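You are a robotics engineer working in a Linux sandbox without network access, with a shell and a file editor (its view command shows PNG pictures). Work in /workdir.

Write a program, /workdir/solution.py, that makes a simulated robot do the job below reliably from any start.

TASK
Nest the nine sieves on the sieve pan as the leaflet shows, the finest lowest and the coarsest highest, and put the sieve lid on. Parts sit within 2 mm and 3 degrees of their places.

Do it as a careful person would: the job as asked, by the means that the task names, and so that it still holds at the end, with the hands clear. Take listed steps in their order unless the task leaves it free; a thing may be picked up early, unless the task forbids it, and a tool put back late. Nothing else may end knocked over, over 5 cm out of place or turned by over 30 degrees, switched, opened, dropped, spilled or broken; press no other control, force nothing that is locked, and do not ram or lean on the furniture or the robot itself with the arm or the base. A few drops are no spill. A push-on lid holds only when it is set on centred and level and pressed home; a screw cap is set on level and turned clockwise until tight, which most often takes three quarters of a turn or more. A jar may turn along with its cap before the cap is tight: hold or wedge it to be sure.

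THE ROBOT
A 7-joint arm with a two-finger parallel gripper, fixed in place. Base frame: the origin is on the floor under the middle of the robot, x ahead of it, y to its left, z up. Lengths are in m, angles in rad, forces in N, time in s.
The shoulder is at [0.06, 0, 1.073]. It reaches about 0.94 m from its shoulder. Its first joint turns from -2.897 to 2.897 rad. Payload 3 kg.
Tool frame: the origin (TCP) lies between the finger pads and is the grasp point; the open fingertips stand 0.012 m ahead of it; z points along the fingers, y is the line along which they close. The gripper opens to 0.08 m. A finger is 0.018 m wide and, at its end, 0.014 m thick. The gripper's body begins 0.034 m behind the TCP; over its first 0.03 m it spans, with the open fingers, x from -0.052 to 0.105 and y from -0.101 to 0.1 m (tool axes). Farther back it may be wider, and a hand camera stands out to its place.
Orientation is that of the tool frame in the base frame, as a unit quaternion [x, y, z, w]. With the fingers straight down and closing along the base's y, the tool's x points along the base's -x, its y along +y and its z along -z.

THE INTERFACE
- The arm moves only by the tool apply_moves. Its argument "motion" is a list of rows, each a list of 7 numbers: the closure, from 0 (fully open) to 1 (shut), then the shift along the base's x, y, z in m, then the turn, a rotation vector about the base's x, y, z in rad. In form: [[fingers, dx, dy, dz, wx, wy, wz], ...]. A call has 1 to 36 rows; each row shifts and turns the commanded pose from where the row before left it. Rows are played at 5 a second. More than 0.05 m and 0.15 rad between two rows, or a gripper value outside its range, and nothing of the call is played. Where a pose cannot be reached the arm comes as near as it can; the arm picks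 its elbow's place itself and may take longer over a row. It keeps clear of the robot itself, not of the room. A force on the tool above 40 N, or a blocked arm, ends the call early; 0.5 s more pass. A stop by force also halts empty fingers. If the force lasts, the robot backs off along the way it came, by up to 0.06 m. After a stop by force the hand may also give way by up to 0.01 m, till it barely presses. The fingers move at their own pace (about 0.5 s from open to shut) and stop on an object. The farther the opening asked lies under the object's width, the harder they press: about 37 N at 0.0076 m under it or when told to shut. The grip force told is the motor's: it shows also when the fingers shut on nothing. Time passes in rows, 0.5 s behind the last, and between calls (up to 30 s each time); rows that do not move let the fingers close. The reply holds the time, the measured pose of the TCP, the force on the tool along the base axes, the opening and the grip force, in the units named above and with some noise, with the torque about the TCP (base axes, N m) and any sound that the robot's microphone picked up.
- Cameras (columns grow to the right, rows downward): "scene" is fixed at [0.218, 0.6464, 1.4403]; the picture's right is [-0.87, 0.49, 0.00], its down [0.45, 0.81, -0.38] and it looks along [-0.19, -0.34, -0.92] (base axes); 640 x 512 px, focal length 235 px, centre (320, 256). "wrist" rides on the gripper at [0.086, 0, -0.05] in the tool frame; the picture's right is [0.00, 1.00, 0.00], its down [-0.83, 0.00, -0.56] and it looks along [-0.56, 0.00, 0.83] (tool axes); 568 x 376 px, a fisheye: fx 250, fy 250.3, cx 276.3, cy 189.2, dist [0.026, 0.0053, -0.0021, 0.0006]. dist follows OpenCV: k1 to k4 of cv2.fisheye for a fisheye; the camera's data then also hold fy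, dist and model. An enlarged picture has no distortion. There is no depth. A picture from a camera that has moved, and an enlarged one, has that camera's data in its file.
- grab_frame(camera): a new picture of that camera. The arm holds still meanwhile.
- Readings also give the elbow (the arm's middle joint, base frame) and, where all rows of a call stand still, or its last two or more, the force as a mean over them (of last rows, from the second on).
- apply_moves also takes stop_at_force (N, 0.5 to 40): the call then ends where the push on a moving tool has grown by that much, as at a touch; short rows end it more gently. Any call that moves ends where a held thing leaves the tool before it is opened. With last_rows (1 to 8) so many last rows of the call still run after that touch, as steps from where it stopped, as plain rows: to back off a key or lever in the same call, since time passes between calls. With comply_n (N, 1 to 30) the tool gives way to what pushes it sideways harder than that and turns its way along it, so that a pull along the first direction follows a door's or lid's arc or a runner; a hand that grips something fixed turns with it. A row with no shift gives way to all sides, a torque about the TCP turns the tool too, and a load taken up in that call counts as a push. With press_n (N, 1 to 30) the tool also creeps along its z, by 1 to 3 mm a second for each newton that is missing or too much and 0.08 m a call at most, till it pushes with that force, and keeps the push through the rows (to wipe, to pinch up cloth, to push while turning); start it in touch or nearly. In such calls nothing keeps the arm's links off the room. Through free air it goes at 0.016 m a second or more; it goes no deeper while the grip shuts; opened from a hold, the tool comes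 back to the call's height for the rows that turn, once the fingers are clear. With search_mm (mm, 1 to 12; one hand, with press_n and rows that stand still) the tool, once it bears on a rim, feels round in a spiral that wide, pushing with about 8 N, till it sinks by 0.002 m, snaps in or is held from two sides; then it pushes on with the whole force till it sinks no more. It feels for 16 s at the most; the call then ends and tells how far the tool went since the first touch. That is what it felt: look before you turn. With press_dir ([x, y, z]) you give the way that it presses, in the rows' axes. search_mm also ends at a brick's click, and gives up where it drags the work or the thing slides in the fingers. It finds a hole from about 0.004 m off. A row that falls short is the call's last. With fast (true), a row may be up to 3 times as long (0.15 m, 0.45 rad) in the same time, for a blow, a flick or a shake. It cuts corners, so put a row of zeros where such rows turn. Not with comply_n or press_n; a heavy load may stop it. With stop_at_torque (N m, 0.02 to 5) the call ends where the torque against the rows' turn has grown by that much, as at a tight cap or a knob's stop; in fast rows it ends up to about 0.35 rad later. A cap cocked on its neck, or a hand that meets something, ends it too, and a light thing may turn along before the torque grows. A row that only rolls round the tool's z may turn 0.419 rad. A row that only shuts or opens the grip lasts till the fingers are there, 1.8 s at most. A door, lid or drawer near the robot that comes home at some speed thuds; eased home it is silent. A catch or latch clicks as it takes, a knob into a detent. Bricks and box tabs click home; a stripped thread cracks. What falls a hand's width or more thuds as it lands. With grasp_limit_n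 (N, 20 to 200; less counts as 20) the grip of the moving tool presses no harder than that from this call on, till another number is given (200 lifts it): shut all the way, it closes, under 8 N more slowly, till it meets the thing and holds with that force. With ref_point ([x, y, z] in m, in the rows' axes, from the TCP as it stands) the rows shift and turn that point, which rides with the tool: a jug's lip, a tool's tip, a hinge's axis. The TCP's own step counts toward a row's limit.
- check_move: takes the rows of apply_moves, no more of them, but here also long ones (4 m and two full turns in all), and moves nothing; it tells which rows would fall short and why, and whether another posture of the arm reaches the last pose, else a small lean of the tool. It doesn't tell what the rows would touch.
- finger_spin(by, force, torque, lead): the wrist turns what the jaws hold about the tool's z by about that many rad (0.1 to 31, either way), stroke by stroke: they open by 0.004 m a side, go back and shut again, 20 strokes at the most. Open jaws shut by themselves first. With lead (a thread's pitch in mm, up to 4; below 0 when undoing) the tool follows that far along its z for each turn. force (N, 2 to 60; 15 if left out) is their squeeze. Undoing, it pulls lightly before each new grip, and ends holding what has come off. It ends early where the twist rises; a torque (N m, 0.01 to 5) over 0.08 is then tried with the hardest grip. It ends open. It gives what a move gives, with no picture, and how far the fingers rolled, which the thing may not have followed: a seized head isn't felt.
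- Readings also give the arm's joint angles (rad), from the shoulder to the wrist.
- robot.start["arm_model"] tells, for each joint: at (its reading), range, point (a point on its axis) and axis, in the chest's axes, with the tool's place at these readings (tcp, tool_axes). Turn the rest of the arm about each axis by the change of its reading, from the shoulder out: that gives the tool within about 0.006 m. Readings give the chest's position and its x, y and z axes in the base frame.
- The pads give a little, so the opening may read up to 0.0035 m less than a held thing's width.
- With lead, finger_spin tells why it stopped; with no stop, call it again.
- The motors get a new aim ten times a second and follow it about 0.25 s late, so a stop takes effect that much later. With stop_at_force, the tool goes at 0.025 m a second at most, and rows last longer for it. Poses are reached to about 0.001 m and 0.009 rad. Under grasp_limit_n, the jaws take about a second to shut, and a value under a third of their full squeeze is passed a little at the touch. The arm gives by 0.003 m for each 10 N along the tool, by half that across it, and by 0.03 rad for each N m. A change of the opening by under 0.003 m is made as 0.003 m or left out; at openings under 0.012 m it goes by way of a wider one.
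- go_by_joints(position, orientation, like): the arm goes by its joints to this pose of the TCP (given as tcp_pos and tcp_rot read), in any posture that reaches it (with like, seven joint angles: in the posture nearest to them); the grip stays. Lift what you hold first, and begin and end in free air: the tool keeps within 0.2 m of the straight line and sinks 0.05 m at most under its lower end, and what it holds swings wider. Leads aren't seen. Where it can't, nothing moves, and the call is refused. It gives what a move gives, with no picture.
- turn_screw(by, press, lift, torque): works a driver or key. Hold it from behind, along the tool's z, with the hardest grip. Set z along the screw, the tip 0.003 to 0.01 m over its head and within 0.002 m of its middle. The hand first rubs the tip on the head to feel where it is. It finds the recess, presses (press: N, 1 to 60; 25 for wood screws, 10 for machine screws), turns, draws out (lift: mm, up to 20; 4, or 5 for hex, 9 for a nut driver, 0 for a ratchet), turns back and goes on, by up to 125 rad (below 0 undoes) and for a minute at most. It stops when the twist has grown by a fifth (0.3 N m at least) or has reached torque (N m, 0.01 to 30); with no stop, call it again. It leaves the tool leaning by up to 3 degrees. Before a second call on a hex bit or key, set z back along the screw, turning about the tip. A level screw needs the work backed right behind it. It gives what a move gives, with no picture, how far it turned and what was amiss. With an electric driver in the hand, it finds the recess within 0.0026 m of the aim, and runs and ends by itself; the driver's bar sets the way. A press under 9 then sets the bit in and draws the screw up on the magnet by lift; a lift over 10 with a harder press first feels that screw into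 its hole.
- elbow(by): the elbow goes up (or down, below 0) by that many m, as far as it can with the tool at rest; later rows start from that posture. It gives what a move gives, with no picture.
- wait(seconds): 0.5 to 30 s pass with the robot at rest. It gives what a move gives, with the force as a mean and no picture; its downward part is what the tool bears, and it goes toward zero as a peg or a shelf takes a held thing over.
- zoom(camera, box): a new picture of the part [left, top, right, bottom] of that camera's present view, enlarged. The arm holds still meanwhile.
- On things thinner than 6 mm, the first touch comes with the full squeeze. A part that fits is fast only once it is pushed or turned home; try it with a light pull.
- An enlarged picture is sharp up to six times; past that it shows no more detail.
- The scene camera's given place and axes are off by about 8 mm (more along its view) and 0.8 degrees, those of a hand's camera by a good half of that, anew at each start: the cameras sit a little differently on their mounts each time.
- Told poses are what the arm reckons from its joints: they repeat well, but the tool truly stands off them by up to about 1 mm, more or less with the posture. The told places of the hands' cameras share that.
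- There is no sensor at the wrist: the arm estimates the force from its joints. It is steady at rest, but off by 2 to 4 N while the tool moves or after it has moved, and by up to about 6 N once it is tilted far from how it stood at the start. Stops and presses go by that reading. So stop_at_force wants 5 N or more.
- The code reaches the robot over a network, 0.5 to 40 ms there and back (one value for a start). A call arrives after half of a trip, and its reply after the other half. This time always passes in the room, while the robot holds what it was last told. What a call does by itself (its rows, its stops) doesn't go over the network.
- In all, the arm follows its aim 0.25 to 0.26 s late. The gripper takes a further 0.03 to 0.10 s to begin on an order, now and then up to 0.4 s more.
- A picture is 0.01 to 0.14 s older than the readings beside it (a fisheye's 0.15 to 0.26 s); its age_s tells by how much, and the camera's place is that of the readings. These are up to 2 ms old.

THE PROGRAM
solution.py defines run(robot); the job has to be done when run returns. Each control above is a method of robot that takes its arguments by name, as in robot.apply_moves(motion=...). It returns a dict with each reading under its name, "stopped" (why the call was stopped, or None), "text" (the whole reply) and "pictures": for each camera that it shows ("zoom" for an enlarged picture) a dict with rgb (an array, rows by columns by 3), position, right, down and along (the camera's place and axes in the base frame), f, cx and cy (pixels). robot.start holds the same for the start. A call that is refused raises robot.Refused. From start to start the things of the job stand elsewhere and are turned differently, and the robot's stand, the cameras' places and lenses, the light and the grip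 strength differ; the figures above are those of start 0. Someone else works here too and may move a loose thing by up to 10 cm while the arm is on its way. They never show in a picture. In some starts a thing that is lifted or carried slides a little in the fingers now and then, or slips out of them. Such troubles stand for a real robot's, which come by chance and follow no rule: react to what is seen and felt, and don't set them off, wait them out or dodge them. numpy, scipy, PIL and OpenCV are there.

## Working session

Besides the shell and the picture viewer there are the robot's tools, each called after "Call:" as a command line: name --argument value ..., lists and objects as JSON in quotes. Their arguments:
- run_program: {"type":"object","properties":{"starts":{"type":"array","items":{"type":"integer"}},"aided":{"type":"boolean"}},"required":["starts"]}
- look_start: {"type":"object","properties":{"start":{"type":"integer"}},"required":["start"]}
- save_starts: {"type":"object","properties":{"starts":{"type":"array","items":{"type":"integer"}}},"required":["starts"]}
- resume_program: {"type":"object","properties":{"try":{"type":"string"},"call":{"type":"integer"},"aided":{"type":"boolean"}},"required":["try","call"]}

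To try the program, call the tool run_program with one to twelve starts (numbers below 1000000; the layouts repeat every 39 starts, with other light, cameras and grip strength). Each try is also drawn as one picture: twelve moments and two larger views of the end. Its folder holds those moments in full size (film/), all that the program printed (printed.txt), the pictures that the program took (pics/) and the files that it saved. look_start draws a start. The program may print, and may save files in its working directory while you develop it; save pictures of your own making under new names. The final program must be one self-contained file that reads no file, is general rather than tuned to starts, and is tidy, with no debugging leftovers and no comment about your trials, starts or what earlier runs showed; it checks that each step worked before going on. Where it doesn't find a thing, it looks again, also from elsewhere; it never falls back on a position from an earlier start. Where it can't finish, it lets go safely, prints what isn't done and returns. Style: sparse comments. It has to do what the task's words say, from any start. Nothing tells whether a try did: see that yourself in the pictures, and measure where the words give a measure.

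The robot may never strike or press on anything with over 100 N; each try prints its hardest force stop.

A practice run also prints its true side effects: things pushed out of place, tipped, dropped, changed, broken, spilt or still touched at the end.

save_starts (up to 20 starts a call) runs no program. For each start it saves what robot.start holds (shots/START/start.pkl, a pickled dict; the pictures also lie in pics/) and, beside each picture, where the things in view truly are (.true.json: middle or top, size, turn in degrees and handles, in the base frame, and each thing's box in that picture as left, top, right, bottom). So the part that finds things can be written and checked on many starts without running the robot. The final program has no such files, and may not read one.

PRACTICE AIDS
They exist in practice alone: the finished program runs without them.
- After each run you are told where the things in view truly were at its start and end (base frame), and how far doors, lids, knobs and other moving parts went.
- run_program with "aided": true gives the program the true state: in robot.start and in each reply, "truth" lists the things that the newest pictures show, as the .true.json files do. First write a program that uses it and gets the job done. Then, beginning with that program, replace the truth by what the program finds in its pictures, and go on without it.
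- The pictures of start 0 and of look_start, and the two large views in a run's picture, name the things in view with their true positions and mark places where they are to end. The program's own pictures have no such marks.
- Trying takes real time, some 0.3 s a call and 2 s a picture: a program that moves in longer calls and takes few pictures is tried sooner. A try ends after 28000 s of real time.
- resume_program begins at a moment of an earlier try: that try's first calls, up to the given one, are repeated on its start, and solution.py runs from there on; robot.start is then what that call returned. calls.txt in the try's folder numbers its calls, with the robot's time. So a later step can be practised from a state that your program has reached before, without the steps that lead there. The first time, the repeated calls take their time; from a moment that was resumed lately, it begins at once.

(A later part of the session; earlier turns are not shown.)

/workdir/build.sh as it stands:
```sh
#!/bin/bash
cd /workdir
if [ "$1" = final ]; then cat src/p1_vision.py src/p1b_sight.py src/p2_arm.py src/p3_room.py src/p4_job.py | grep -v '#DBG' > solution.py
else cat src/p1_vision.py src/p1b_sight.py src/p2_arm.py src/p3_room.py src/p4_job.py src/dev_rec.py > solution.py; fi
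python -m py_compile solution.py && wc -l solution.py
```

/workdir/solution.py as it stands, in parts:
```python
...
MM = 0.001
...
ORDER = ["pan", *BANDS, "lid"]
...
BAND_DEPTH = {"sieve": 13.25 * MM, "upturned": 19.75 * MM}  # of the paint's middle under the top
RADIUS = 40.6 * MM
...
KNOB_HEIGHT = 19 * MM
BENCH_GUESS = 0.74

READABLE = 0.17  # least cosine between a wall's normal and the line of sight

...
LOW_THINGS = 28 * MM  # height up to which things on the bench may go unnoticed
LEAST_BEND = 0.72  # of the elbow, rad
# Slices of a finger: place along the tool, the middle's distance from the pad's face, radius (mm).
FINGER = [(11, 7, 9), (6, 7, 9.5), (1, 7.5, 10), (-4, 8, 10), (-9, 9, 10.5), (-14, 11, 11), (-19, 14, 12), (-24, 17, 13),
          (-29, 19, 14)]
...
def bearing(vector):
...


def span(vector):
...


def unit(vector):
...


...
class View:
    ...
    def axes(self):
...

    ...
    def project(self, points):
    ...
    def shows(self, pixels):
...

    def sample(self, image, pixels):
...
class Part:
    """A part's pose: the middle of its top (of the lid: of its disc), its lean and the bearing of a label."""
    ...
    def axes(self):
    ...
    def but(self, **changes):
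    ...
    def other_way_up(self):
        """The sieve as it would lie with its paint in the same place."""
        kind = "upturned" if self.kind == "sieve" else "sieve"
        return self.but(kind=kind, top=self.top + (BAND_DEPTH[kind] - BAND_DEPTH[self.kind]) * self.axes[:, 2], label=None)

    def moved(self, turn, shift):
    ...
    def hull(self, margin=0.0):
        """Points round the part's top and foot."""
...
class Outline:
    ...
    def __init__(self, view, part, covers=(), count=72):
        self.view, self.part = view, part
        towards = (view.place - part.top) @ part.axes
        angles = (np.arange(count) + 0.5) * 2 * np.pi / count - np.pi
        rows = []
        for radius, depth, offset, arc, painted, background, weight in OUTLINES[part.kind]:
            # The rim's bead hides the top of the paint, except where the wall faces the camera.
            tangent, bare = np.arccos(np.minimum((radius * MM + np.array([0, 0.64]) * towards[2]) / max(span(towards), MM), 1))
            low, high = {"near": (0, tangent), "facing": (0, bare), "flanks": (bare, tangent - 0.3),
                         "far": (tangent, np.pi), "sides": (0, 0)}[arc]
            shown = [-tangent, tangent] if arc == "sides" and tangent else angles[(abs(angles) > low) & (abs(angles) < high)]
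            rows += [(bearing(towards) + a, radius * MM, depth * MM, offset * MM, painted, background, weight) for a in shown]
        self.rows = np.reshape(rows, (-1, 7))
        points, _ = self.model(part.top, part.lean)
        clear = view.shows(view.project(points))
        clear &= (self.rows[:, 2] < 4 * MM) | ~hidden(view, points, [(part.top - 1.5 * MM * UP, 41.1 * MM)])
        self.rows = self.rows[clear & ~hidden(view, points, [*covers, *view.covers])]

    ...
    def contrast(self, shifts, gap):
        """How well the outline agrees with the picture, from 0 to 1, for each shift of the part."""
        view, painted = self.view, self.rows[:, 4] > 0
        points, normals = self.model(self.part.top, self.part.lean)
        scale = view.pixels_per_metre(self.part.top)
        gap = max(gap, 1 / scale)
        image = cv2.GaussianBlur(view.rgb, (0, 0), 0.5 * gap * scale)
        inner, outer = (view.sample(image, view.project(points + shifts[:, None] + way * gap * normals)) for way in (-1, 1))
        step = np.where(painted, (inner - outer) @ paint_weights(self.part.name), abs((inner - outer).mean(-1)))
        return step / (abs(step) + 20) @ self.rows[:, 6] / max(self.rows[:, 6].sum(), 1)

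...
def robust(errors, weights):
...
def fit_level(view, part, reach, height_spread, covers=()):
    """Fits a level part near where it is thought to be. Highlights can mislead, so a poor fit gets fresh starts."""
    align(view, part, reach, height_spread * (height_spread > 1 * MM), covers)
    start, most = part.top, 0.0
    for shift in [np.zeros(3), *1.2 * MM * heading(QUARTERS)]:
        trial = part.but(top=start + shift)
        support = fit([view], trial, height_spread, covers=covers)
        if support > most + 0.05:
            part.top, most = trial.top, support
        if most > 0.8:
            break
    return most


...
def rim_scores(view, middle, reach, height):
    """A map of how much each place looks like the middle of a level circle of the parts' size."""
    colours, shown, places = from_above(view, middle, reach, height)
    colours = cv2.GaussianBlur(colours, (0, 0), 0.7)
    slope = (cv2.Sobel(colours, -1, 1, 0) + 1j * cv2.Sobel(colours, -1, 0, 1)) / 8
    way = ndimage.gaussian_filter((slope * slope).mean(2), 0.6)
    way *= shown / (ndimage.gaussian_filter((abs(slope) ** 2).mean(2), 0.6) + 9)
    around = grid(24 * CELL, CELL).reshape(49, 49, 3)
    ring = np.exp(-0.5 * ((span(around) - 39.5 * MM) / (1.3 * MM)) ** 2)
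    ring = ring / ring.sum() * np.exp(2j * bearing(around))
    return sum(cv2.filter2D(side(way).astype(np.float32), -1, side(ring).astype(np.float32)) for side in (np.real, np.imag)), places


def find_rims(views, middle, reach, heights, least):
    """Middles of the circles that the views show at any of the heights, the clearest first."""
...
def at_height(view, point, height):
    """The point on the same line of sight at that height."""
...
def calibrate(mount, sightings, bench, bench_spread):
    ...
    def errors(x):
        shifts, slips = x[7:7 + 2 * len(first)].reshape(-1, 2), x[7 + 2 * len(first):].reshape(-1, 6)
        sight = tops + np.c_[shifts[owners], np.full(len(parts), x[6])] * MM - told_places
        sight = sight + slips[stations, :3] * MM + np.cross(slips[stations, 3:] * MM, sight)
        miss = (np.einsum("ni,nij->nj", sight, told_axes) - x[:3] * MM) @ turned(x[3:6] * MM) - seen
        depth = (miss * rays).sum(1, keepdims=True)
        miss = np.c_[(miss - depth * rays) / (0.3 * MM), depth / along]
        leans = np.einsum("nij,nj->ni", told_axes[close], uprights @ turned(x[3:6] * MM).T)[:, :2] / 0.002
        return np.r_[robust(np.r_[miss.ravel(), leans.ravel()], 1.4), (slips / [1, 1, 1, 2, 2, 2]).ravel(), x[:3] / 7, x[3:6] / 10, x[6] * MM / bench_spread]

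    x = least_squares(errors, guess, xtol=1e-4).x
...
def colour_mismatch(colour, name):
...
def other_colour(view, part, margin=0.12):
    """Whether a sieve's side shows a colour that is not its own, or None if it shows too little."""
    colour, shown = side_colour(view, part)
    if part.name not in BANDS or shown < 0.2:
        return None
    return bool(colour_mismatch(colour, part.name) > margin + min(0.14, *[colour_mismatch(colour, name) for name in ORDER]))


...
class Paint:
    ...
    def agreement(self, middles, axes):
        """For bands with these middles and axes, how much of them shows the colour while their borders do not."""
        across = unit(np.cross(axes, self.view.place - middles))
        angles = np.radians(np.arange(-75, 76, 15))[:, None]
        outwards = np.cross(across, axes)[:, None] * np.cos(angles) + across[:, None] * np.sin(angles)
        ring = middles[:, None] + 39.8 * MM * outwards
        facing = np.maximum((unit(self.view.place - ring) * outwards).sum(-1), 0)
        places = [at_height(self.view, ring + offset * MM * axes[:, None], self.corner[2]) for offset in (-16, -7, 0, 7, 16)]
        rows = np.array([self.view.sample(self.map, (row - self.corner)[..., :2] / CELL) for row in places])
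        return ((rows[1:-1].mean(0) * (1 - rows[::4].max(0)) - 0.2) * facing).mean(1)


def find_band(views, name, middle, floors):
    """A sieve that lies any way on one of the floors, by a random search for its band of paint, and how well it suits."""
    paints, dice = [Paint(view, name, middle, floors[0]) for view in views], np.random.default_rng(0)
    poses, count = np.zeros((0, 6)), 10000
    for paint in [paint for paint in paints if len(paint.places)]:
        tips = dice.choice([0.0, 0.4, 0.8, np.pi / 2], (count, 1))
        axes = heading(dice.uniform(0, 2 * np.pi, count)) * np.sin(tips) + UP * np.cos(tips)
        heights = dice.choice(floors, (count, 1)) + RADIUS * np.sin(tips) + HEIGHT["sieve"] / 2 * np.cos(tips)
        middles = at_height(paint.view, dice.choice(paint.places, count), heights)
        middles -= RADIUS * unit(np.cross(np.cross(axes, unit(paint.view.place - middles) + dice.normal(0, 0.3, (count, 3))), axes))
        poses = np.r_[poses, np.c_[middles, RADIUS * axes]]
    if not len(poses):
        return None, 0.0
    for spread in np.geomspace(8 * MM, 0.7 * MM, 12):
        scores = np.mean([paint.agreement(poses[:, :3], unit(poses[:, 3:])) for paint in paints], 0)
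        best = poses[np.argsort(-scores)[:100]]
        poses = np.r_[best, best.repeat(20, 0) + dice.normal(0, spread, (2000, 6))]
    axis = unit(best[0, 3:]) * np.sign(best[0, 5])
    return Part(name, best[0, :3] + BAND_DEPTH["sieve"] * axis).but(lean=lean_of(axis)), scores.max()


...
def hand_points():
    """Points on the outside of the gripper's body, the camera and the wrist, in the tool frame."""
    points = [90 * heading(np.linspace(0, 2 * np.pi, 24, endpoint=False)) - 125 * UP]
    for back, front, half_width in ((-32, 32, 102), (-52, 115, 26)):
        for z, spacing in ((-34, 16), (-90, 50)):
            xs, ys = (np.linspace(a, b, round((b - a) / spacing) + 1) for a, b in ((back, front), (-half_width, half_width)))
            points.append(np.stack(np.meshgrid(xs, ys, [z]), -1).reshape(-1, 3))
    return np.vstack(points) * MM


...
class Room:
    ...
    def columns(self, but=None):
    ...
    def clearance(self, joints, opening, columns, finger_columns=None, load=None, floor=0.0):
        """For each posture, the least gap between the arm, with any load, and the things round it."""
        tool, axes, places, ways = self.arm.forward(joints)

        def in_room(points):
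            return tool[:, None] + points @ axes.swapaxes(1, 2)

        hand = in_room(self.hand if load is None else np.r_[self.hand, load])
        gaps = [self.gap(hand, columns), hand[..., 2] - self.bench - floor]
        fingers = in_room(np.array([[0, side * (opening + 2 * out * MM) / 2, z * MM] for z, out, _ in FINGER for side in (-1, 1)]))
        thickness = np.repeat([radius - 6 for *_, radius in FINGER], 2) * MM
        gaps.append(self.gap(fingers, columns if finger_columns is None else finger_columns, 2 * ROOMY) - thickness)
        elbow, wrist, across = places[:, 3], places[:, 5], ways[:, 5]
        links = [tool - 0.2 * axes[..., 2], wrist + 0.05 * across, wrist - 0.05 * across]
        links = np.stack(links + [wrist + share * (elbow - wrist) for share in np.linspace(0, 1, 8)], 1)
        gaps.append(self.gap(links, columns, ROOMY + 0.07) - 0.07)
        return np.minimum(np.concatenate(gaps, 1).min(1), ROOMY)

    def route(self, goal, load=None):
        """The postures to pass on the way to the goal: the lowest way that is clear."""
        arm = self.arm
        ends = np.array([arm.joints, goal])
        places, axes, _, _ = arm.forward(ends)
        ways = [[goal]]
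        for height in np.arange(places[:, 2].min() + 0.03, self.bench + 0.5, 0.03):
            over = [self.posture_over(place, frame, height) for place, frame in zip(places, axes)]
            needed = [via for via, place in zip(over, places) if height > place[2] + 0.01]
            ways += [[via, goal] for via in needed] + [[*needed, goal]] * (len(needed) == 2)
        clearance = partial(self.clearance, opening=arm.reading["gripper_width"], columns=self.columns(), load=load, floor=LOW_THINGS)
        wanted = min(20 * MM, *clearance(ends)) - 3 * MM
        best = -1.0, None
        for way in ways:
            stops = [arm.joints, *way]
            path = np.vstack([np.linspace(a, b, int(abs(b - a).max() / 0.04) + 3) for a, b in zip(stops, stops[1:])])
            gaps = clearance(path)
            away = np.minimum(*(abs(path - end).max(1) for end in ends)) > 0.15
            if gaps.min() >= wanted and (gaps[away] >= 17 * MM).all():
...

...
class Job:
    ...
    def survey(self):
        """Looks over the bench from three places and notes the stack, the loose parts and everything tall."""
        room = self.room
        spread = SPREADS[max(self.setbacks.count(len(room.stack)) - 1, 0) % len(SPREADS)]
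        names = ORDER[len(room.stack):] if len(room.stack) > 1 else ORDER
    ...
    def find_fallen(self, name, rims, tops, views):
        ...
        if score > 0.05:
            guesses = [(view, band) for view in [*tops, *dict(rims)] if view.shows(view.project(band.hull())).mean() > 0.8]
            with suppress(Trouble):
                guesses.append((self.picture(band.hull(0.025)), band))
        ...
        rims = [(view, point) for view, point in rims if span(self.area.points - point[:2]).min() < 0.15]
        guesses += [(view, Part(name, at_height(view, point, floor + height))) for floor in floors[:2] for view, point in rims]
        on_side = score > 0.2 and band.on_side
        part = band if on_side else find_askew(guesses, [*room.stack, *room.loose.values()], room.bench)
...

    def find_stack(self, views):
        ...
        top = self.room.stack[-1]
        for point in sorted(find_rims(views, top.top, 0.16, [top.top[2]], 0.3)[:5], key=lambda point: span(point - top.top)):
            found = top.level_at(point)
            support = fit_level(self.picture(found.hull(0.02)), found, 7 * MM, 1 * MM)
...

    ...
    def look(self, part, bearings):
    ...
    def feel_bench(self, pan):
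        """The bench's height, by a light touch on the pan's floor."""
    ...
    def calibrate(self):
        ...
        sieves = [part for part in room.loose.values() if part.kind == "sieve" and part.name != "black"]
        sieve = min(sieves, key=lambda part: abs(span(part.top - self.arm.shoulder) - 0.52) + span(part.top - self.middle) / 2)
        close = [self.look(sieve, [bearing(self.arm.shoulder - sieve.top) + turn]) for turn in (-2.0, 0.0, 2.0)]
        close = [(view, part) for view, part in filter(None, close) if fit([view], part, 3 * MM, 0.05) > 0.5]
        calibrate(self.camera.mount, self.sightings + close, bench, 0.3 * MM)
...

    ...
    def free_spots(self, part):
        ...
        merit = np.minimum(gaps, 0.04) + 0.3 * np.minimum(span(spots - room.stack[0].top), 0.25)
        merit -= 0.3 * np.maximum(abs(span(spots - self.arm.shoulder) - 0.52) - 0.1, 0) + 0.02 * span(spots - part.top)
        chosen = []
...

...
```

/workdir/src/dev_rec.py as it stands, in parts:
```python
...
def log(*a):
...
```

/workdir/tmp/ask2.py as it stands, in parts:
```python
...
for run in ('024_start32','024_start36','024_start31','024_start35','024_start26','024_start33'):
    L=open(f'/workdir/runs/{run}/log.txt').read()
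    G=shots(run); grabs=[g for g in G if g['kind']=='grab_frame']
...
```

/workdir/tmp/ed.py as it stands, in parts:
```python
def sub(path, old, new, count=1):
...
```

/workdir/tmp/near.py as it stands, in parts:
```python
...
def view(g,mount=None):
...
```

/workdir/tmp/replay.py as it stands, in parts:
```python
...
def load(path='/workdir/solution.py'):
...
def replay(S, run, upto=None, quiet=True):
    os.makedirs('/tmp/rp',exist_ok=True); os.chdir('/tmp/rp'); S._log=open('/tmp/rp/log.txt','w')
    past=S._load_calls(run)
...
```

```bash
cd /workdir; rm -rf src_v3; cp -r src src_v3; cp solution.py tmp/before_tidy.py; cd tmp; cat > ed1.py <<'E'
from ed import *
sub(p1,'''        return self.but(kind=kind, top=self.top + (BAND_DEPTH[kind] - BAND_DEPTH[self.kind]) * self.axes[:, 2], label=None)
''','''        top = self.top + (BAND_DEPTH[kind] - BAND_DEPTH[self.kind]) * self.axes[:, 2]
        return self.but(kind=kind, top=top, label=None)
''')
sub(p1,'''            tangent, bare = np.arccos(np.minimum((radius * MM + np.array([0, 0.64]) * towards[2]) / max(span(towards), MM), 1))
''','''            cosines = (radius * MM + np.array([0, 0.64]) * towards[2]) / max(span(towards), MM)
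            tangent, bare = np.arccos(np.minimum(cosines, 1))
''')
sub(p1,'''            shown = [-tangent, tangent] if arc == "sides" and tangent else angles[(abs(angles) > low) & (abs(angles) < high)]
            rows += [(bearing(towards) + a, radius * MM, depth * MM, offset * MM, painted, background, weight) for a in shown]
''','''            within = angles[(abs(angles) > low) & (abs(angles) < high)]
            ring = radius * MM, depth * MM, offset * MM, painted, background, weight
            shown = [-tangent, tangent] if arc == "sides" and tangent else within
            rows += [(bearing(towards) + angle, *ring) for angle in shown]
''')
sub(p1,'''        inner, outer = (view.sample(image, view.project(points + shifts[:, None] + way * gap * normals)) for way in (-1, 1))
''','''        shifted = points + shifts[:, None]
        inner, outer = (view.sample(image, view.project(shifted + way * gap * normals)) for way in (-1, 1))
''')
sub(p1,'''"""Fits a level part near where it is thought to be. Highlights can mislead, so a poor fit gets fresh starts."""''',
 '''"""Fits a level part near where it is thought to be. Highlights can mislead, so a poor fit is begun afresh."""''')
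sub(p1b,'''    return sum(cv2.filter2D(side(way).astype(np.float32), -1, side(ring).astype(np.float32)) for side in (np.real, np.imag)), places
''','''    halves = [cv2.filter2D(half(way).astype(np.float32), -1, half(ring).astype(np.float32)) for half in (np.real, np.imag)]
    return sum(halves), places
''')
sub(p1b,'''        return np.r_[robust(np.r_[miss.ravel(), leans.ravel()], 1.4), (slips / [1, 1, 1, 2, 2, 2]).ravel(), x[:3] / 7, x[3:6] / 10, x[6] * MM / bench_spread]
''','''        priors = np.r_[(slips / [1, 1, 1, 2, 2, 2]).ravel(), x[:3] / 7, x[3:6] / 10, x[6] * MM / bench_spread]
        return np.r_[robust(np.r_[miss.ravel(), leans.ravel()], 1.4), priors]
''')
sub(p1b,'''    return bool(colour_mismatch(colour, part.name) > margin + min(0.14, *[colour_mismatch(colour, name) for name in ORDER]))
''','''    least = min(0.14, *[colour_mismatch(colour, name) for name in ORDER])
    return bool(colour_mismatch(colour, part.name) > margin + least)
''')
sub(p1b,'''        places = [at_height(self.view, ring + offset * MM * axes[:, None], self.corner[2]) for offset in (-16, -7, 0, 7, 16)]
''','''        rings = [ring + offset * MM * axes[:, None] for offset in (-16, -7, 0, 7, 16)]
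        places = [at_height(self.view, points, self.corner[2]) for points in rings]
''')
sub(p1b,'''        middles -= RADIUS * unit(np.cross(np.cross(axes, unit(paint.view.place - middles) + dice.normal(0, 0.3, (count, 3))), axes))
''','''        towards = unit(paint.view.place - middles) + dice.normal(0, 0.3, (count, 3))
        middles -= RADIUS * unit(np.cross(np.cross(axes, towards), axes))
''')
sub(p3,'''            xs, ys = (np.linspace(a, b, round((b - a) / spacing) + 1) for a, b in ((back, front), (-half_width, half_width)))
''','''            sides = (back, front), (-half_width, half_width)
            xs, ys = (np.linspace(a, b, round((b - a) / spacing) + 1) for a, b in sides)
''')
sub(p3,'''        fingers = in_room(np.array([[0, side * (opening + 2 * out * MM) / 2, z * MM] for z, out, _ in FINGER for side in (-1, 1)]))
''','''        slices = [[0, side * (opening + 2 * out * MM) / 2, z * MM] for z, out, _ in FINGER for side in (-1, 1)]
        fingers = in_room(np.array(slices))
''')
sub(p3,'''        clearance = partial(self.clearance, opening=arm.reading["gripper_width"], columns=self.columns(), load=load, floor=LOW_THINGS)
''','''        opening = arm.reading["gripper_width"]
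        clearance = partial(self.clearance, opening=opening, columns=self.columns(), load=load, floor=LOW_THINGS)
''')
sub(p4,'''            guesses = [(view, band) for view in [*tops, *dict(rims)] if view.shows(view.project(band.hull())).mean() > 0.8]
''','''            close = [*tops, *dict(rims)]
            guesses = [(view, band) for view in close if view.shows(view.project(band.hull())).mean() > 0.8]
''')
sub(p4,'''        guesses += [(view, Part(name, at_height(view, point, floor + height))) for floor in floors[:2] for view, point in rims]
''','''        for floor in floors[:2]:
            guesses += [(view, Part(name, at_height(view, point, floor + height))) for view, point in rims]
''')
sub(p4,'''        for point in sorted(find_rims(views, top.top, 0.16, [top.top[2]], 0.3)[:5], key=lambda point: span(point - top.top)):
''','''        rims = find_rims(views, top.top, 0.16, [top.top[2]], 0.3)[:5]
        for point in sorted(rims, key=lambda point: span(point - top.top)):
''')
sub(p4,'''        sieve = min(sieves, key=lambda part: abs(span(part.top - self.arm.shoulder) - 0.52) + span(part.top - self.middle) / 2)
        close = [self.look(sieve, [bearing(self.arm.shoulder - sieve.top) + turn]) for turn in (-2.0, 0.0, 2.0)]
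''','''        sieve = min(sieves, key=lambda part: abs(span(part.top - shoulder) - EASY_REACH) + span(part.top - self.middle) / 2)
        close = [self.look(sieve, [bearing(shoulder - sieve.top) + turn]) for turn in (-2.0, 0.0, 2.0)]
''')
sub(p4,'''        room = self.room
        bench = self.feel_bench(''','''        room, shoulder = self.room, self.arm.shoulder
        bench = self.feel_bench(''')
sub(p4,'''abs(span(spots - self.arm.shoulder) - 0.52) - 0.1''','''abs(span(spots - self.arm.shoulder) - EASY_REACH) - 0.1''')
sub(p1,'''LEAST_BEND = 0.72  # of the elbow, rad
''','''LEAST_BEND = 0.72  # of the elbow, rad
EASY_REACH = 0.52  # from the shoulder
''')
sub(p1,'''BENCH_GUESS = 0.74

READABLE''','''BENCH_GUESS = 0.74  # until the bench has been seen and felt
READABLE''')
E
python ed1.py; cd ..; ./build.sh; cat > tmp/same.py <<'E'
import sys
from replay import *
S=load()
for run in sys.argv[1:]:
    job,past=replay(S,run)
    a=open('/tmp/rp/log.txt').read().split('\n'); b=open(f'/workdir/runs/{run}/log.txt').read().split('\n')
    print(run,len(a),len(b),'differing lines',sum(x!=y for x,y in zip(a,b)))
E
cd tmp; time python same.py 030_start115 029_start105
```

```text
1851 solution.py
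030_start115 243 243 differing lines 82
029_start105 212 212 differing lines 57
real	2m4.064s
user	2m14.739s
sys	0m3.674s
```

```bash
cd /workdir; diff /tmp/rp/log.txt runs/029_start105/log.txt | head -24 | cut -c1-200
```

```text
9c9
< survey 30 bench 739.3 mount [ 4.06 -1.19 -5.26  1.24 -2.89 -5.49] missing [] labels 8
---
> survey 30 bench 739.3 mount [ 4.06 -1.18 -5.26  1.24 -2.89 -5.49] missing [] labels 8
17c17
< calibrated bench 740.0 mount [ 3.67 -1.28 -5.36  0.   -2.75 -6.29]
---
> calibrated bench 740.0 mount [ 3.67 -1.28 -5.36  0.   -2.75 -6.28]
20c20
<   measure pan pan sup 0.94 moved [-0.05  0.21 -0.12] lean [0. 0.] label False 
---
>   measure pan pan sup 0.94 moved [-0.05  0.22 -0.12] lean [0. 0.] label False 
27c27
<   measure black sieve sup 0.89 moved [0.01 0.58 0.33] lean [0. 0.] label 29.0 q 0.38 
---
>   measure black sieve sup 0.89 moved [0.   0.58 0.33] lean [0. 0.] label 29.0 q 0.38 
29c29
<   held sup 0.97 in tool [ 0.15 39.25 -5.55] lean [-0.62  0.8 ] label change -0.9 q 0.56 
---
>   held sup 0.97 in tool [ 0.17 39.24 -5.6 ] lean [-0.57  0.76] label change -0.9 q 0.56 
35c35
<   miss [  1.1   -1.01 -11.47] lean [-0.11  0.08] spin 0.4
---
>   miss [  1.1   -1.01 -11.47] lean [-0.12  0.08] spin 0.4
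```

```bash
cd /workdir; ./build.sh final; python tmp/lint.py; grep -c -E "DBG|dev_|truth" solution.py; md5sum solution.py
```

```text
1706 solution.py
1707 lines; >125: 0 max 125
0
63cfd0797998af72266b8d9fdb987632  solution.py
```

Call:
run_program --starts '[118,119,120,121,122,123,124,125,126,127,128]'

```text
start 118: the program ran to its end; ended at 422 s after 400 calls; force stops 0; side effects: none; picture: runs/031_start118/film.png
truly, at the start (base frame, m): sieve pan middle [0.45, 0.398, 0.755], turned -12.0 degrees; black sieve middle [0.715, 0.162, 0.756], turned -65.0 degrees; pink sieve middle [0.385, 0.523, 0.756], turned -148.0 degrees; purple sieve middle [0.727, 0.333, 0.756], turned -24.0 degrees; blue sieve middle [0.419, 0.722, 0.756], turned 35.0 degrees; teal sieve middle [0.518, 0.206, 0.756], turned -44.0 degrees; green sieve middle [0.619, 0.459, 0.756], turned 4.0 degrees; yellow sieve middle [0.579, 0.287, 0.756], turned -130.0 degrees; orange sieve middle [0.221, 0.535, 0.756], turned -159.0 degrees; red sieve middle [0.417, 0.261, 0.756], turned 149.0 degrees; sieve lid middle [0.625, 0.074, 0.754], turned 16.0 degrees
truly, at the end (base frame, m): sieve pan middle [0.451, 0.398, 0.755], turned -12.0 degrees; black sieve middle [0.451, 0.398, 0.779], turned -12.0 degrees; pink sieve middle [0.451, 0.398, 0.805], turned -12.0 degrees; purple sieve middle [0.451, 0.398, 0.831], turned -12.0 degrees; blue sieve middle [0.451, 0.398, 0.857], turned -12.0 degrees; teal sieve middle [0.451, 0.398, 0.883], turned -12.0 degrees; green sieve middle [0.451, 0.398, 0.909], turned -12.0 degrees; yellow sieve middle [0.451, 0.398, 0.935], turned 168.0 degrees; orange sieve middle [0.451, 0.398, 0.961], turned 168.0 degrees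; red sieve middle [0.451, 0.398, 0.987], turned 168.0 degrees; sieve lid middle [0.45, 0.399, 1.011], turned 46.0 degrees

start 119: the program ran to its end; ended at 487 s after 490 calls; force stops 0; side effects: none; picture: runs/031_start119/film.png
truly, at the start (base frame, m): sieve pan middle [0.353, 0.578, 0.755], turned -154.0 degrees; black sieve middle [0.584, 0.312, 0.756], turned -4.0 degrees; pink sieve middle [0.246, 0.382, 0.756], turned 133.0 degrees; purple sieve middle [0.492, 0.496, 0.756], turned 133.0 degrees; blue sieve middle [0.171, 0.744, 0.756], turned 130.0 degrees; teal sieve middle [0.325, 0.298, 0.756], turned -156.0 degrees; green sieve middle [0.299, 0.706, 0.756], turned -35.0 degrees; yellow sieve middle [0.426, 0.395, 0.756], turned 140.0 degrees; orange sieve middle [0.058, 0.664, 0.756], turned 169.0 degrees; red sieve middle [0.149, 0.563, 0.756], turned -38.0 degrees; sieve lid middle [0.478, 0.217, 0.754], turned 62.0 degrees
truly, at the end (base frame, m): sieve pan middle [0.263, 0.591, 0.755], turned -156.0 degrees; black sieve middle [0.263, 0.591, 0.779], turned 24.0 degrees; pink sieve middle [0.263, 0.591, 0.805], turned -156.0 degrees; purple sieve middle [0.263, 0.591, 0.831], turned -156.0 degrees; blue sieve middle [0.263, 0.591, 0.857], turned 24.0 degrees; teal sieve middle [0.263, 0.591, 0.883], turned -156.0 degrees; green sieve middle [0.263, 0.591, 0.909], turned 24.0 degrees; yellow sieve middle [0.263, 0.591, 0.935], turned -156.0 degrees; orange sieve middle [0.263, 0.591, 0.961], turned -156.0 degrees; red sieve middle [0.263, 0.591, 0.987], turned 25.0 degrees; sieve lid middle [0.263, 0.591, 1.011], turned 91.0 degrees; sieve leaflet middle [0.572, 0.691, 0.873], turned -39.0 degrees

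start 120: the program ran to its end; ended at 424 s after 391 calls; force stops 0; side effects: none; picture: runs/031_start120/film.png
truly, at the start (base frame, m): sieve pan middle [0.146, 0.593, 0.755], turned -32.0 degrees; black sieve middle [0.598, 0.266, 0.756], turned 111.0 degrees; pink sieve middle [0.211, 0.424, 0.756], turned 18.0 degrees; purple sieve middle [0.451, 0.561, 0.756], turned 37.0 degrees; blue sieve middle [0.234, 0.755, 0.756], turned -12.0 degrees; teal sieve middle [0.356, 0.261, 0.756], turned -35.0 degrees; green sieve middle [0.353, 0.63, 0.756], turned 50.0 degrees; yellow sieve middle [0.628, 0.427, 0.756], turned 145.0 degrees; orange sieve middle [0.073, 0.477, 0.756], turned 148.0 degrees; red sieve middle [0.329, 0.506, 0.756], turned 40.0 degrees; sieve lid middle [0.488, 0.401, 0.754], turned -56.0 degrees
truly, at the end (base frame, m): sieve pan middle [0.147, 0.594, 0.755], turned -32.0 degrees; black sieve middle [0.147, 0.594, 0.779], turned 148.0 degrees; pink sieve middle [0.146, 0.594, 0.805], turned -32.0 degrees; purple sieve middle [0.147, 0.594, 0.831], turned 149.0 degrees; blue sieve middle [0.147, 0.593, 0.857], turned -32.0 degrees; teal sieve middle [0.146, 0.593, 0.883], turned -32.0 degrees; green sieve middle [0.147, 0.593, 0.909], turned 148.0 degrees; yellow sieve middle [0.147, 0.594, 0.935], turned 148.0 degrees; orange sieve middle [0.147, 0.593, 0.961], turned 148.0 degrees; red sieve middle [0.146, 0.593, 0.987], turned 148.0 degrees; sieve lid middle [0.146, 0.593, 1.011], turned -25.0 degrees; height gauge middle [0.102, 1.022, 1.057], turned 135.0 degrees

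start 121: the program ran to its end; ended at 590 s after 624 calls; force stops 0; side effects: none; picture: runs/031_start121/film.png
truly, at the start (base frame, m): sieve pan middle [0.418, 0.565, 0.755], turned -45.0 degrees; black sieve middle [0.644, 0.423, 0.756], turned 91.0 degrees; pink sieve middle [0.494, 0.457, 0.756], turned 137.0 degrees; purple sieve middle [0.585, 0.546, 0.756], turned 58.0 degrees; blue sieve middle [0.292, 0.843, 0.756], turned 45.0 degrees; teal sieve middle [0.396, 0.368, 0.756], turned -34.0 degrees; green sieve middle [0.454, 0.674, 0.756], turned 47.0 degrees; yellow sieve middle [0.326, 0.479, 0.756], turned 33.0 degrees; orange sieve middle [0.265, 0.703, 0.756], turned 114.0 degrees; red sieve middle [0.217, 0.575, 0.756], turned -165.0 degrees; sieve lid middle [0.505, 0.267, 0.754], turned -174.0 degrees
truly, at the end (base frame, m): sieve pan middle [0.418, 0.566, 0.755], turned -45.0 degrees; black sieve middle [0.418, 0.566, 0.779], turned 135.0 degrees; pink sieve middle [0.418, 0.566, 0.805], turned 134.0 degrees; purple sieve middle [0.418, 0.566, 0.831], turned 135.0 degrees; blue sieve middle [0.419, 0.567, 0.857], turned -45.0 degrees; teal sieve middle [0.419, 0.566, 0.883], turned -45.0 degrees; green sieve middle [0.418, 0.566, 0.909], turned -45.0 degrees; yellow sieve middle [0.419, 0.566, 0.935], turned -45.0 degrees; orange sieve middle [0.418, 0.566, 0.961], turned 135.0 degrees; red sieve middle [0.418, 0.566, 0.987], turned 134.0 degrees; sieve lid middle [0.418, 0.566, 1.011], turned -144.0 degrees; sieve leaflet middle [0.575, 0.85, 0.873], turned -52.0 degrees

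start 122: the program ran to its end; ended at 550 s after 537 calls; force stops 0; side effects: none; picture: runs/031_start122/film.png
truly, at the start (base frame, m): sieve pan middle [0.357, 0.353, 0.755], turned -121.0 degrees; black sieve middle [0.56, 0.204, 0.756], turned 136.0 degrees; pink sieve middle [0.169, 0.447, 0.756], turned 144.0 degrees; purple sieve middle [0.651, 0.347, 0.756], turned -154.0 degrees; blue sieve middle [0.397, 0.58, 0.756], turned -110.0 degrees; teal sieve middle [0.337, 0.202, 0.756], turned -77.0 degrees; green sieve middle [0.248, 0.596, 0.756], turned -39.0 degrees; yellow sieve middle [0.514, 0.434, 0.756], turned 51.0 degrees; orange sieve middle [0.07, 0.531, 0.756], turned 180.0 degrees; red sieve middle [0.318, 0.495, 0.756], turned -133.0 degrees; sieve lid middle [0.474, 0.29, 0.754], turned 44.0 degrees
truly, at the end (base frame, m): sieve pan middle [0.357, 0.353, 0.755], turned -121.0 degrees; black sieve middle [0.357, 0.354, 0.779], turned -121.0 degrees; pink sieve middle [0.357, 0.354, 0.805], turned 59.0 degrees; purple sieve middle [0.357, 0.354, 0.831], turned -121.0 degrees; blue sieve middle [0.357, 0.354, 0.857], turned -121.0 degrees; teal sieve middle [0.357, 0.354, 0.883], turned -121.0 degrees; green sieve middle [0.357, 0.354, 0.909], turned -121.0 degrees; yellow sieve middle [0.357, 0.354, 0.935], turned 59.0 degrees; orange sieve middle [0.357, 0.354, 0.961], turned 59.0 degrees; red sieve middle [0.357, 0.354, 0.987], turned -121.0 degrees; sieve lid middle [0.357, 0.353, 1.011], turned 74.0 degrees
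truly, parts that move: height gauge probe slides from 0 (shut) to 75 (open) mm: 0 at the start, 0 to 0 on the way, 0 at the end

start 123: the program ran to its end; ended at 477 s after 430 calls; force stops 0; side effects: none; picture: runs/031_start123/film.png
truly, at the start (base frame, m): sieve pan middle [0.411, 0.513, 0.755], turned -144.0 degrees; black sieve middle [0.577, 0.39, 0.756], turned 42.0 degrees; pink sieve middle [0.089, 0.489, 0.756], turned -137.0 degrees; purple sieve middle [0.554, 0.26, 0.756], turned -30.0 degrees; blue sieve middle [0.231, 0.735, 0.756], turned -153.0 degrees; teal sieve middle [0.41, 0.351, 0.756], turned 126.0 degrees; green sieve middle [0.322, 0.581, 0.756], turned 143.0 degrees; yellow sieve middle [0.26, 0.425, 0.756], turned 81.0 degrees; orange sieve middle [0.073, 0.676, 0.756], turned 37.0 degrees; red sieve middle [0.164, 0.582, 0.756], turned 25.0 degrees; sieve lid middle [0.446, 0.198, 0.754], turned 165.0 degrees
truly, at the end (base frame, m): sieve pan middle [0.412, 0.514, 0.755], turned -144.0 degrees; black sieve middle [0.412, 0.514, 0.779], turned 35.0 degrees; pink sieve middle [0.412, 0.514, 0.805], turned 36.0 degrees; purple sieve middle [0.412, 0.515, 0.831], turned 35.0 degrees; blue sieve middle [0.412, 0.514, 0.857], turned -145.0 degrees; teal sieve middle [0.412, 0.514, 0.883], turned 35.0 degrees; green sieve middle [0.412, 0.515, 0.909], turned 36.0 degrees; yellow sieve middle [0.412, 0.514, 0.935], turned 36.0 degrees; orange sieve middle [0.412, 0.515, 0.961], turned 35.0 degrees; red sieve middle [0.412, 0.514, 0.987], turned 36.0 degrees; sieve lid middle [0.412, 0.514, 1.011], turned -164.0 degrees; sieve leaflet middle [0.494, 0.761, 0.873], turned -38.0 degrees

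start 124: the program ran to its end; ended at 576 s after 602 calls; force stops 1, the hardest at 40 N; side effects: none; picture: runs/031_start124/film.png
truly, at the start (base frame, m): sieve pan middle [0.43, 0.413, 0.755], turned 58.0 degrees; black sieve middle [0.639, 0.246, 0.756], turned -57.0 degrees; pink sieve middle [0.266, 0.461, 0.756], turned -42.0 degrees; purple sieve middle [0.623, 0.412, 0.756], turned -16.0 degrees; blue sieve middle [0.439, 0.791, 0.756], turned -159.0 degrees; teal sieve middle [0.316, 0.325, 0.756], turned -140.0 degrees; green sieve middle [0.498, 0.564, 0.756], turned -156.0 degrees; yellow sieve middle [0.466, 0.27, 0.756], turned 82.0 degrees; orange sieve middle [0.213, 0.565, 0.756], turned -47.0 degrees; red sieve middle [0.352, 0.521, 0.756], turned -52.0 degrees; sieve lid middle [0.548, 0.177, 0.754], turned -61.0 degrees
truly, at the end (base frame, m): sieve pan middle [0.43, 0.412, 0.755], turned 58.0 degrees; black sieve middle [0.43, 0.413, 0.779], turned 58.0 degrees; pink sieve middle [0.43, 0.412, 0.805], turned -123.0 degrees; purple sieve middle [0.43, 0.413, 0.831], turned 58.0 degrees; blue sieve middle [0.43, 0.413, 0.857], turned -122.0 degrees; teal sieve middle [0.43, 0.412, 0.883], turned -122.0 degrees; green sieve middle [0.43, 0.413, 0.909], turned -122.0 degrees; yellow sieve middle [0.43, 0.413, 0.935], turned 58.0 degrees; orange sieve middle [0.43, 0.412, 0.961], turned -122.0 degrees; red sieve middle [0.43, 0.412, 0.987], turned -122.0 degrees; sieve lid middle [0.43, 0.412, 1.011], turned -31.0 degrees; sieve leaflet middle [0.702, 0.637, 0.873], turned -52.0 degrees

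start 125: the program ran to its end; ended at 511 s after 509 calls; force stops 0; side effects: none; picture: runs/031_start125/film.png
truly, at the start (base frame, m): sieve pan middle [0.343, 0.385, 0.755], turned 44.0 degrees; black sieve middle [0.588, 0.22, 0.756], turned 127.0 degrees; pink sieve middle [0.186, 0.385, 0.756], turned -33.0 degrees; purple sieve middle [0.529, 0.368, 0.756], turned -116.0 degrees; blue sieve middle [0.298, 0.709, 0.756], turned -112.0 degrees; teal sieve middle [0.434, 0.297, 0.756], turned 63.0 degrees; green sieve middle [0.396, 0.544, 0.756], turned -96.0 degrees; yellow sieve middle [0.282, 0.273, 0.756], turned -74.0 degrees; orange sieve middle [0.176, 0.58, 0.756], turned -114.0 degrees; red sieve middle [0.263, 0.486, 0.756], turned -48.0 degrees; sieve lid middle [0.519, 0.133, 0.754], turned -31.0 degrees
truly, at the end (base frame, m): sieve pan middle [0.343, 0.385, 0.755], turned 44.0 degrees; black sieve middle [0.343, 0.385, 0.779], turned -136.0 degrees; pink sieve middle [0.343, 0.385, 0.805], turned -136.0 degrees; purple sieve middle [0.343, 0.385, 0.831], turned -137.0 degrees; blue sieve middle [0.343, 0.386, 0.857], turned -136.0 degrees; teal sieve middle [0.343, 0.386, 0.883], turned 44.0 degrees; green sieve middle [0.343, 0.385, 0.909], turned -136.0 degrees; yellow sieve middle [0.343, 0.385, 0.935], turned -136.0 degrees; orange sieve middle [0.343, 0.385, 0.961], turned -136.0 degrees; red sieve middle [0.343, 0.385, 0.987], turned 44.0 degrees; sieve lid middle [0.343, 0.385, 1.011], turned 3.0 degrees

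start 126: the program ran to its end; ended at 514 s after 457 calls; force stops 0; side effects: none; picture: runs/031_start126/film.png
truly, at the start (base frame, m): sieve pan middle [0.617, 0.062, 0.755], turned 157.0 degrees; black sieve middle [0.79, 0.062, 0.756], turned 127.0 degrees; pink sieve middle [0.601, 0.184, 0.756], turned -82.0 degrees; purple sieve middle [0.755, -0.305, 0.756], turned -145.0 degrees; blue sieve middle [0.863, 0.314, 0.756], turned -78.0 degrees; teal sieve middle [0.604, -0.064, 0.756], turned 52.0 degrees; green sieve middle [0.844, 0.184, 0.756], turned -86.0 degrees; yellow sieve middle [0.777, -0.1, 0.756], turned -86.0 degrees; orange sieve middle [0.715, 0.317, 0.756], turned -5.0 degrees; red sieve middle [0.737, 0.201, 0.756], turned -76.0 degrees; sieve lid middle [0.62, -0.229, 0.754], turned 155.0 degrees
truly, at the end (base frame, m): sieve pan middle [0.617, 0.062, 0.755], turned 157.0 degrees; black sieve middle [0.617, 0.062, 0.779], turned 157.0 degrees; pink sieve middle [0.617, 0.062, 0.805], turned 157.0 degrees; purple sieve middle [0.618, 0.062, 0.831], turned 157.0 degrees; blue sieve middle [0.618, 0.062, 0.857], turned -23.0 degrees; teal sieve middle [0.618, 0.062, 0.883], turned 156.0 degrees; green sieve middle [0.617, 0.062, 0.909], turned -23.0 degrees; yellow sieve middle [0.617, 0.062, 0.935], turned -24.0 degrees; orange sieve middle [0.617, 0.062, 0.961], turned -23.0 degrees; red sieve middle [0.617, 0.062, 0.987], turned -24.0 degrees; sieve lid middle [0.617, 0.062, 1.011], turned -175.0 degrees

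start 127: the program ran to its end; ended at 466 s after 492 calls; force stops 0; side effects: none; picture: runs/031_start127/film.png
truly, at the start (base frame, m): sieve pan middle [0.349, 0.589, 0.755], turned -15.0 degrees; black sieve middle [0.65, 0.421, 0.756], turned -83.0 degrees; pink sieve middle [0.232, 0.515, 0.756], turned 156.0 degrees; purple sieve middle [0.582, 0.523, 0.756], turned 136.0 degrees; blue sieve middle [0.216, 0.81, 0.756], turned 79.0 degrees; teal sieve middle [0.355, 0.416, 0.756], turned -25.0 degrees; green sieve middle [0.46, 0.67, 0.756], turned -136.0 degrees; yellow sieve middle [0.486, 0.446, 0.756], turned -38.0 degrees; orange sieve middle [0.092, 0.694, 0.756], turned -85.0 degrees; red sieve middle [0.252, 0.665, 0.756], turned -59.0 degrees; sieve lid middle [0.574, 0.255, 0.754], turned -18.0 degrees
truly, at the end (base frame, m): sieve pan middle [0.348, 0.588, 0.755], turned -15.0 degrees; black sieve middle [0.348, 0.588, 0.779], turned -15.0 degrees; pink sieve middle [0.348, 0.588, 0.805], turned 165.0 degrees; purple sieve middle [0.348, 0.588, 0.831], turned 165.0 degrees; blue sieve middle [0.348, 0.588, 0.857], turned -15.0 degrees; teal sieve middle [0.349, 0.588, 0.883], turned -15.0 degrees; green sieve middle [0.348, 0.588, 0.909], turned 165.0 degrees; yellow sieve middle [0.348, 0.588, 0.935], turned -15.0 degrees; orange sieve middle [0.348, 0.588, 0.961], turned -15.0 degrees; red sieve middle [0.349, 0.588, 0.987], turned -15.0 degrees; sieve lid middle [0.348, 0.588, 1.011], turned 12.0 degrees; sieve leaflet middle [0.626, 0.776, 0.873], turned -37.0 degrees

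start 128: the program ran to its end; ended at 560 s after 605 calls; force stops 0; side effects: none; picture: runs/031_start128/film.png
truly, at the start (base frame, m): sieve pan middle [0.391, 0.076, 0.755], turned 72.0 degrees; black sieve middle [0.64, -0.232, 0.756], turned 60.0 degrees; pink sieve middle [0.388, 0.212, 0.756], turned -112.0 degrees; purple sieve middle [0.634, -0.015, 0.756], turned 175.0 degrees; blue sieve middle [0.658, 0.099, 0.756], turned -83.0 degrees; teal sieve middle [0.46, -0.051, 0.756], turned -6.0 degrees; green sieve middle [0.657, 0.248, 0.756], turned -68.0 degrees; yellow sieve middle [0.521, 0.1, 0.756], turned 19.0 degrees; orange sieve middle [0.514, 0.369, 0.756], turned -178.0 degrees; red sieve middle [0.527, 0.251, 0.756], turned -102.0 degrees; sieve lid middle [0.444, -0.175, 0.754], turned 31.0 degrees; sieve leaflet middle [0.857, 0.034, 0.873], turned -85.0 degrees
truly, at the end (base frame, m): sieve pan middle [0.391, 0.076, 0.755], turned 72.0 degrees; black sieve middle [0.392, 0.076, 0.779], turned 71.0 degrees; pink sieve middle [0.392, 0.076, 0.805], turned -109.0 degrees; purple sieve middle [0.392, 0.076, 0.831], turned -109.0 degrees; blue sieve middle [0.392, 0.076, 0.857], turned -108.0 degrees; teal sieve middle [0.392, 0.076, 0.883], turned 72.0 degrees; green sieve middle [0.392, 0.076, 0.909], turned -108.0 degrees; yellow sieve middle [0.392, 0.077, 0.935], turned 72.0 degrees; orange sieve middle [0.392, 0.077, 0.961], turned 71.0 degrees; red sieve middle [0.391, 0.076, 0.987], turned -108.0 degrees; sieve lid middle [0.391, 0.077, 1.011], turned 62.0 degrees
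```

```bash
cd /workdir; ls runs/031_start124 runs/031_start124/pics | head -20; ls runs/031_start124/pics | wc -l; head -5 runs/031_start124/calls.txt | cut -c1-250; grep -n -i -E "stop|force" runs/031_start124/calls.txt | grep -v -i "stop_at" | cut -c1-250 | head; cat runs/031_start*/printed.txt | head
```

```text
runs/031_start124:
calls.txt
film
film.png
pics
printed.txt
solution.py

runs/031_start124/pics:
000_scene.json
000_scene.png
000_wrist.json
000_wrist.png
006_wrist.json
006_wrist.png
009_wrist.json
009_wrist.png
013_wrist.json
013_wrist.png
014_zoom.json
516
1 1.4 s apply_moves
2 4.5 s go_by_joints
3 5.6 s apply_moves
4 6.6 s wait
5 6.6 s grab_frame
```

```bash
cd /workdir; awk '{c=substr($4,1,1); if($4=="grab_frame")c="F"; if(NR%100==1) printf "\n%4d %6.1f ", $1,$2; printf "%s", c}' runs/031_start124/calls.txt; echo; cp solution.py tmp/final_a.py; ./build.sh
```

```text
   1    1.4 agawFawFawFzzzzzzzzzzzzzzzzgawFawFawFzzzzzzzzzzzzzzzzgawFawFawFzzzzzzzzzzzzzzzzgwzaaawaawaagwzgwzgwz
 101   85.1 gwzggwzaaaaawzagwzaaaaaawzagawFawFawFzzzzzzzzzzzzzzzzzgawFawFawFzzzzzzzzzzzzzzzzzgawFawFawFzzzzzzzzz
 201  148.3 zzzzzzzzgwzgwzgwzgwzaaaaawzgwzaaaaaawzgwzaaaaawzgwzawzaaaaawzgwzaagawFawFawFzzzzzzzzzzzzzzzzzgawFawF
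 301  253.8 awFzzzzzzzzzzzzzzzzzgawFawFawFzzzzzzzzzzzzzzzzzgwzzgwzgwzaaaaawzggwzawzaaaaawzgwzaaaaawzggwzawzaaaaa
 401  342.1 wzgwzaaaaawzgwzawzaaaaawzzggwzaaaaawzggwzawzaaaaawzzggwzaaaaawzggwzawzaaaaawzzggwzaaaaawzggwzawzaaaa
 501  457.0 awzzggwzgwzaaaaawzggwzawzaaaaawzgaaaaawzzggwzaaaaawzggwzawzaaaaawzzggwzaaaaawzggwzawzaaaaawzgaaaaawz
 601  575.5 a
1851 solution.py
```

Call:
run_program --starts '[124]' --aided true

```text
start 124: the program ran to its end; ended at 466 s after 419 calls; force stops 0; side effects: none; picture: runs/032_start124/film.png
truly, at the start (base frame, m): sieve pan middle [0.43, 0.413, 0.755], turned 58.0 degrees; black sieve middle [0.639, 0.246, 0.756], turned -57.0 degrees; pink sieve middle [0.266, 0.461, 0.756], turned -42.0 degrees; purple sieve middle [0.623, 0.412, 0.756], turned -16.0 degrees; blue sieve middle [0.439, 0.791, 0.756], turned -159.0 degrees; teal sieve middle [0.316, 0.325, 0.756], turned -140.0 degrees; green sieve middle [0.498, 0.564, 0.756], turned -156.0 degrees; yellow sieve middle [0.466, 0.27, 0.756], turned 82.0 degrees; orange sieve middle [0.213, 0.565, 0.756], turned -47.0 degrees; red sieve middle [0.352, 0.521, 0.756], turned -52.0 degrees; sieve lid middle [0.548, 0.177, 0.754], turned -61.0 degrees
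truly, at the end (base frame, m): sieve pan middle [0.43, 0.413, 0.755], turned 58.0 degrees; black sieve middle [0.43, 0.413, 0.779], turned -122.0 degrees; pink sieve middle [0.43, 0.412, 0.805], turned -122.0 degrees; purple sieve middle [0.43, 0.412, 0.831], turned 58.0 degrees; blue sieve middle [0.43, 0.413, 0.857], turned 58.0 degrees; teal sieve middle [0.43, 0.413, 0.883], turned -122.0 degrees; green sieve middle [0.43, 0.412, 0.909], turned -122.0 degrees; yellow sieve middle [0.43, 0.413, 0.935], turned 58.0 degrees; orange sieve middle [0.43, 0.413, 0.961], turned 58.0 degrees; red sieve middle [0.43, 0.413, 0.987], turned 58.0 degrees; sieve lid middle [0.43, 0.413, 1.011], turned -30.0 degrees; sieve leaflet middle [0.702, 0.637, 0.873], turned -52.0 degrees
```

```bash
cd /workdir; awk '{d=$2-p; p=$2; if((NR>=101&&NR<=130)||(NR>=208&&NR<=268)||(NR>=520&&NR<=545)||NR>=578) printf "%d%s:%.1f ", $1, substr($4,1,1), d}' runs/031_start124/calls.txt; echo; cat runs/031_start124/pics/114_zoom.json | head -c 600; echo; ls runs/031_start124/film; grep -E "^(TROUBLE|  shift|  pressed|  plan black|  to)" runs/032_start124/log.txt | cut -c1-150
```

```text
101g:1.9 102w:1.0 103z:0.1 104g:3.5 105g:1.0 106w:1.0 107z:0.0 108a:1.4 109a:2.5 110a:1.2 111a:1.1 112a:1.1 113w:1.1 114z:0.0 115a:1.6 116g:2.0 117w:1.0 118z:0.0 119a:0.8 120a:2.4 121a:2.1 122a:1.1 123a:1.2 124a:1.3 125w:1.1 126z:0.0 127a:1.0 128g:4.9 129a:1.1 130w:1.0 208z:0.1 209g:14.6 210w:1.0 211z:0.1 212g:3.2 213w:1.0 214z:0.0 215g:1.3 216w:1.0 217z:0.0 218g:5.8 219w:1.0 220z:0.0 221a:1.4 222a:2.5 223a:1.2 224a:1.1 225a:0.9 226w:1.1 227z:0.0 228g:2.4 229w:1.0 230z:0.0 231a:0.9 232a:2.3 233a:1.7 234a:1.2 235a:1.3 236a:1.3 237w:1.1 238z:0.0 239g:3.1 240w:1.1 241z:0.0 242a:2.1 243a:2.5 244a:0.9 245a:1.1 246a:1.2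 247w:1.0 248z:0.1 249g:2.9 250w:1.0 251z:0.1 252a:1.2 253w:1.1 254z:0.0 255a:2.3 256a:1.7 257a:1.6 258a:1.1 259a:1.2 260w:1.0 261z:0.0 262g:2.9 263w:1.0 264z:0.0 265a:4.3 266a:0.9 267g:2.2 268a:1.0 520g:1.9 521w:1.0 522z:0.0 523a:1.3 524w:1.0 525z:0.1 526a:2.6 527a:2.1 528a:1.2 529a:1.1 530a:1.4 531w:1.0 532z:0.0 533g:1.2 534a:1.2 535a:4.8 536a:1.5 537a:1.0 538a:1.1 539w:1.1 540z:0.0 541z:0.1 542g:2.5 543g:1.0 544w:1.0 545z:0.1 578z:0.0 579g:1.7 580g:2.2 581w:1.1 582z:0.0 583a:2.0 584w:1.0 585z:0.1 586a:2.4 587a:1.8 588a:1.5 589a:1.2 590a:1.1 591w:1.1 592z:0.0 593g:1.4 594a:1.1 595a:5.6 596a:1.5 597a:1.0 598a:1.3 599w:1.0 600z:0.1 601a:1.2 
{"position": [0.5296, 0.3551, 0.8907], "right": [-0.5119, -0.8591, -0.0006], "down": [-0.7098, 0.4225, 0.5636], "along": [-0.4839, 0.2889, -0.826], "f": 862.7, "cx": 261.3, "cy": 198.7, "age_s": 0.157}
00_0s.png
01_22s.png
02_65s.png
03_91s.png
04_121s.png
05_163s.png
06_199s.png
07_249s.png
08_312s.png
09_386s.png
10_480s.png
11_576s.png
  touch 755.8 [-0.5, 1.4, 2.8]
  touch 755.5 [0.4, 1.8, 2.2]
  shift blue gap 11 [210.   57.3 -32. ]
  to [0.36 0.65 0.77] ease 0.88
  shift red gap 25 [  0.  -57.3   0. ]
  to [0.3  0.57 0.77] ease 0.53
  plan black options 58 gap 25 70.0 1.0
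  pressed [ 1.   -0.32 -1.42] True [-0.1, -0.3, 3.1] [-0.16  0.1   1.  ]
  pressed [ 1.44 -0.98 -0.64] True [-0.1, 0.6, 3.6] [0.07 0.08 1.  ]
```

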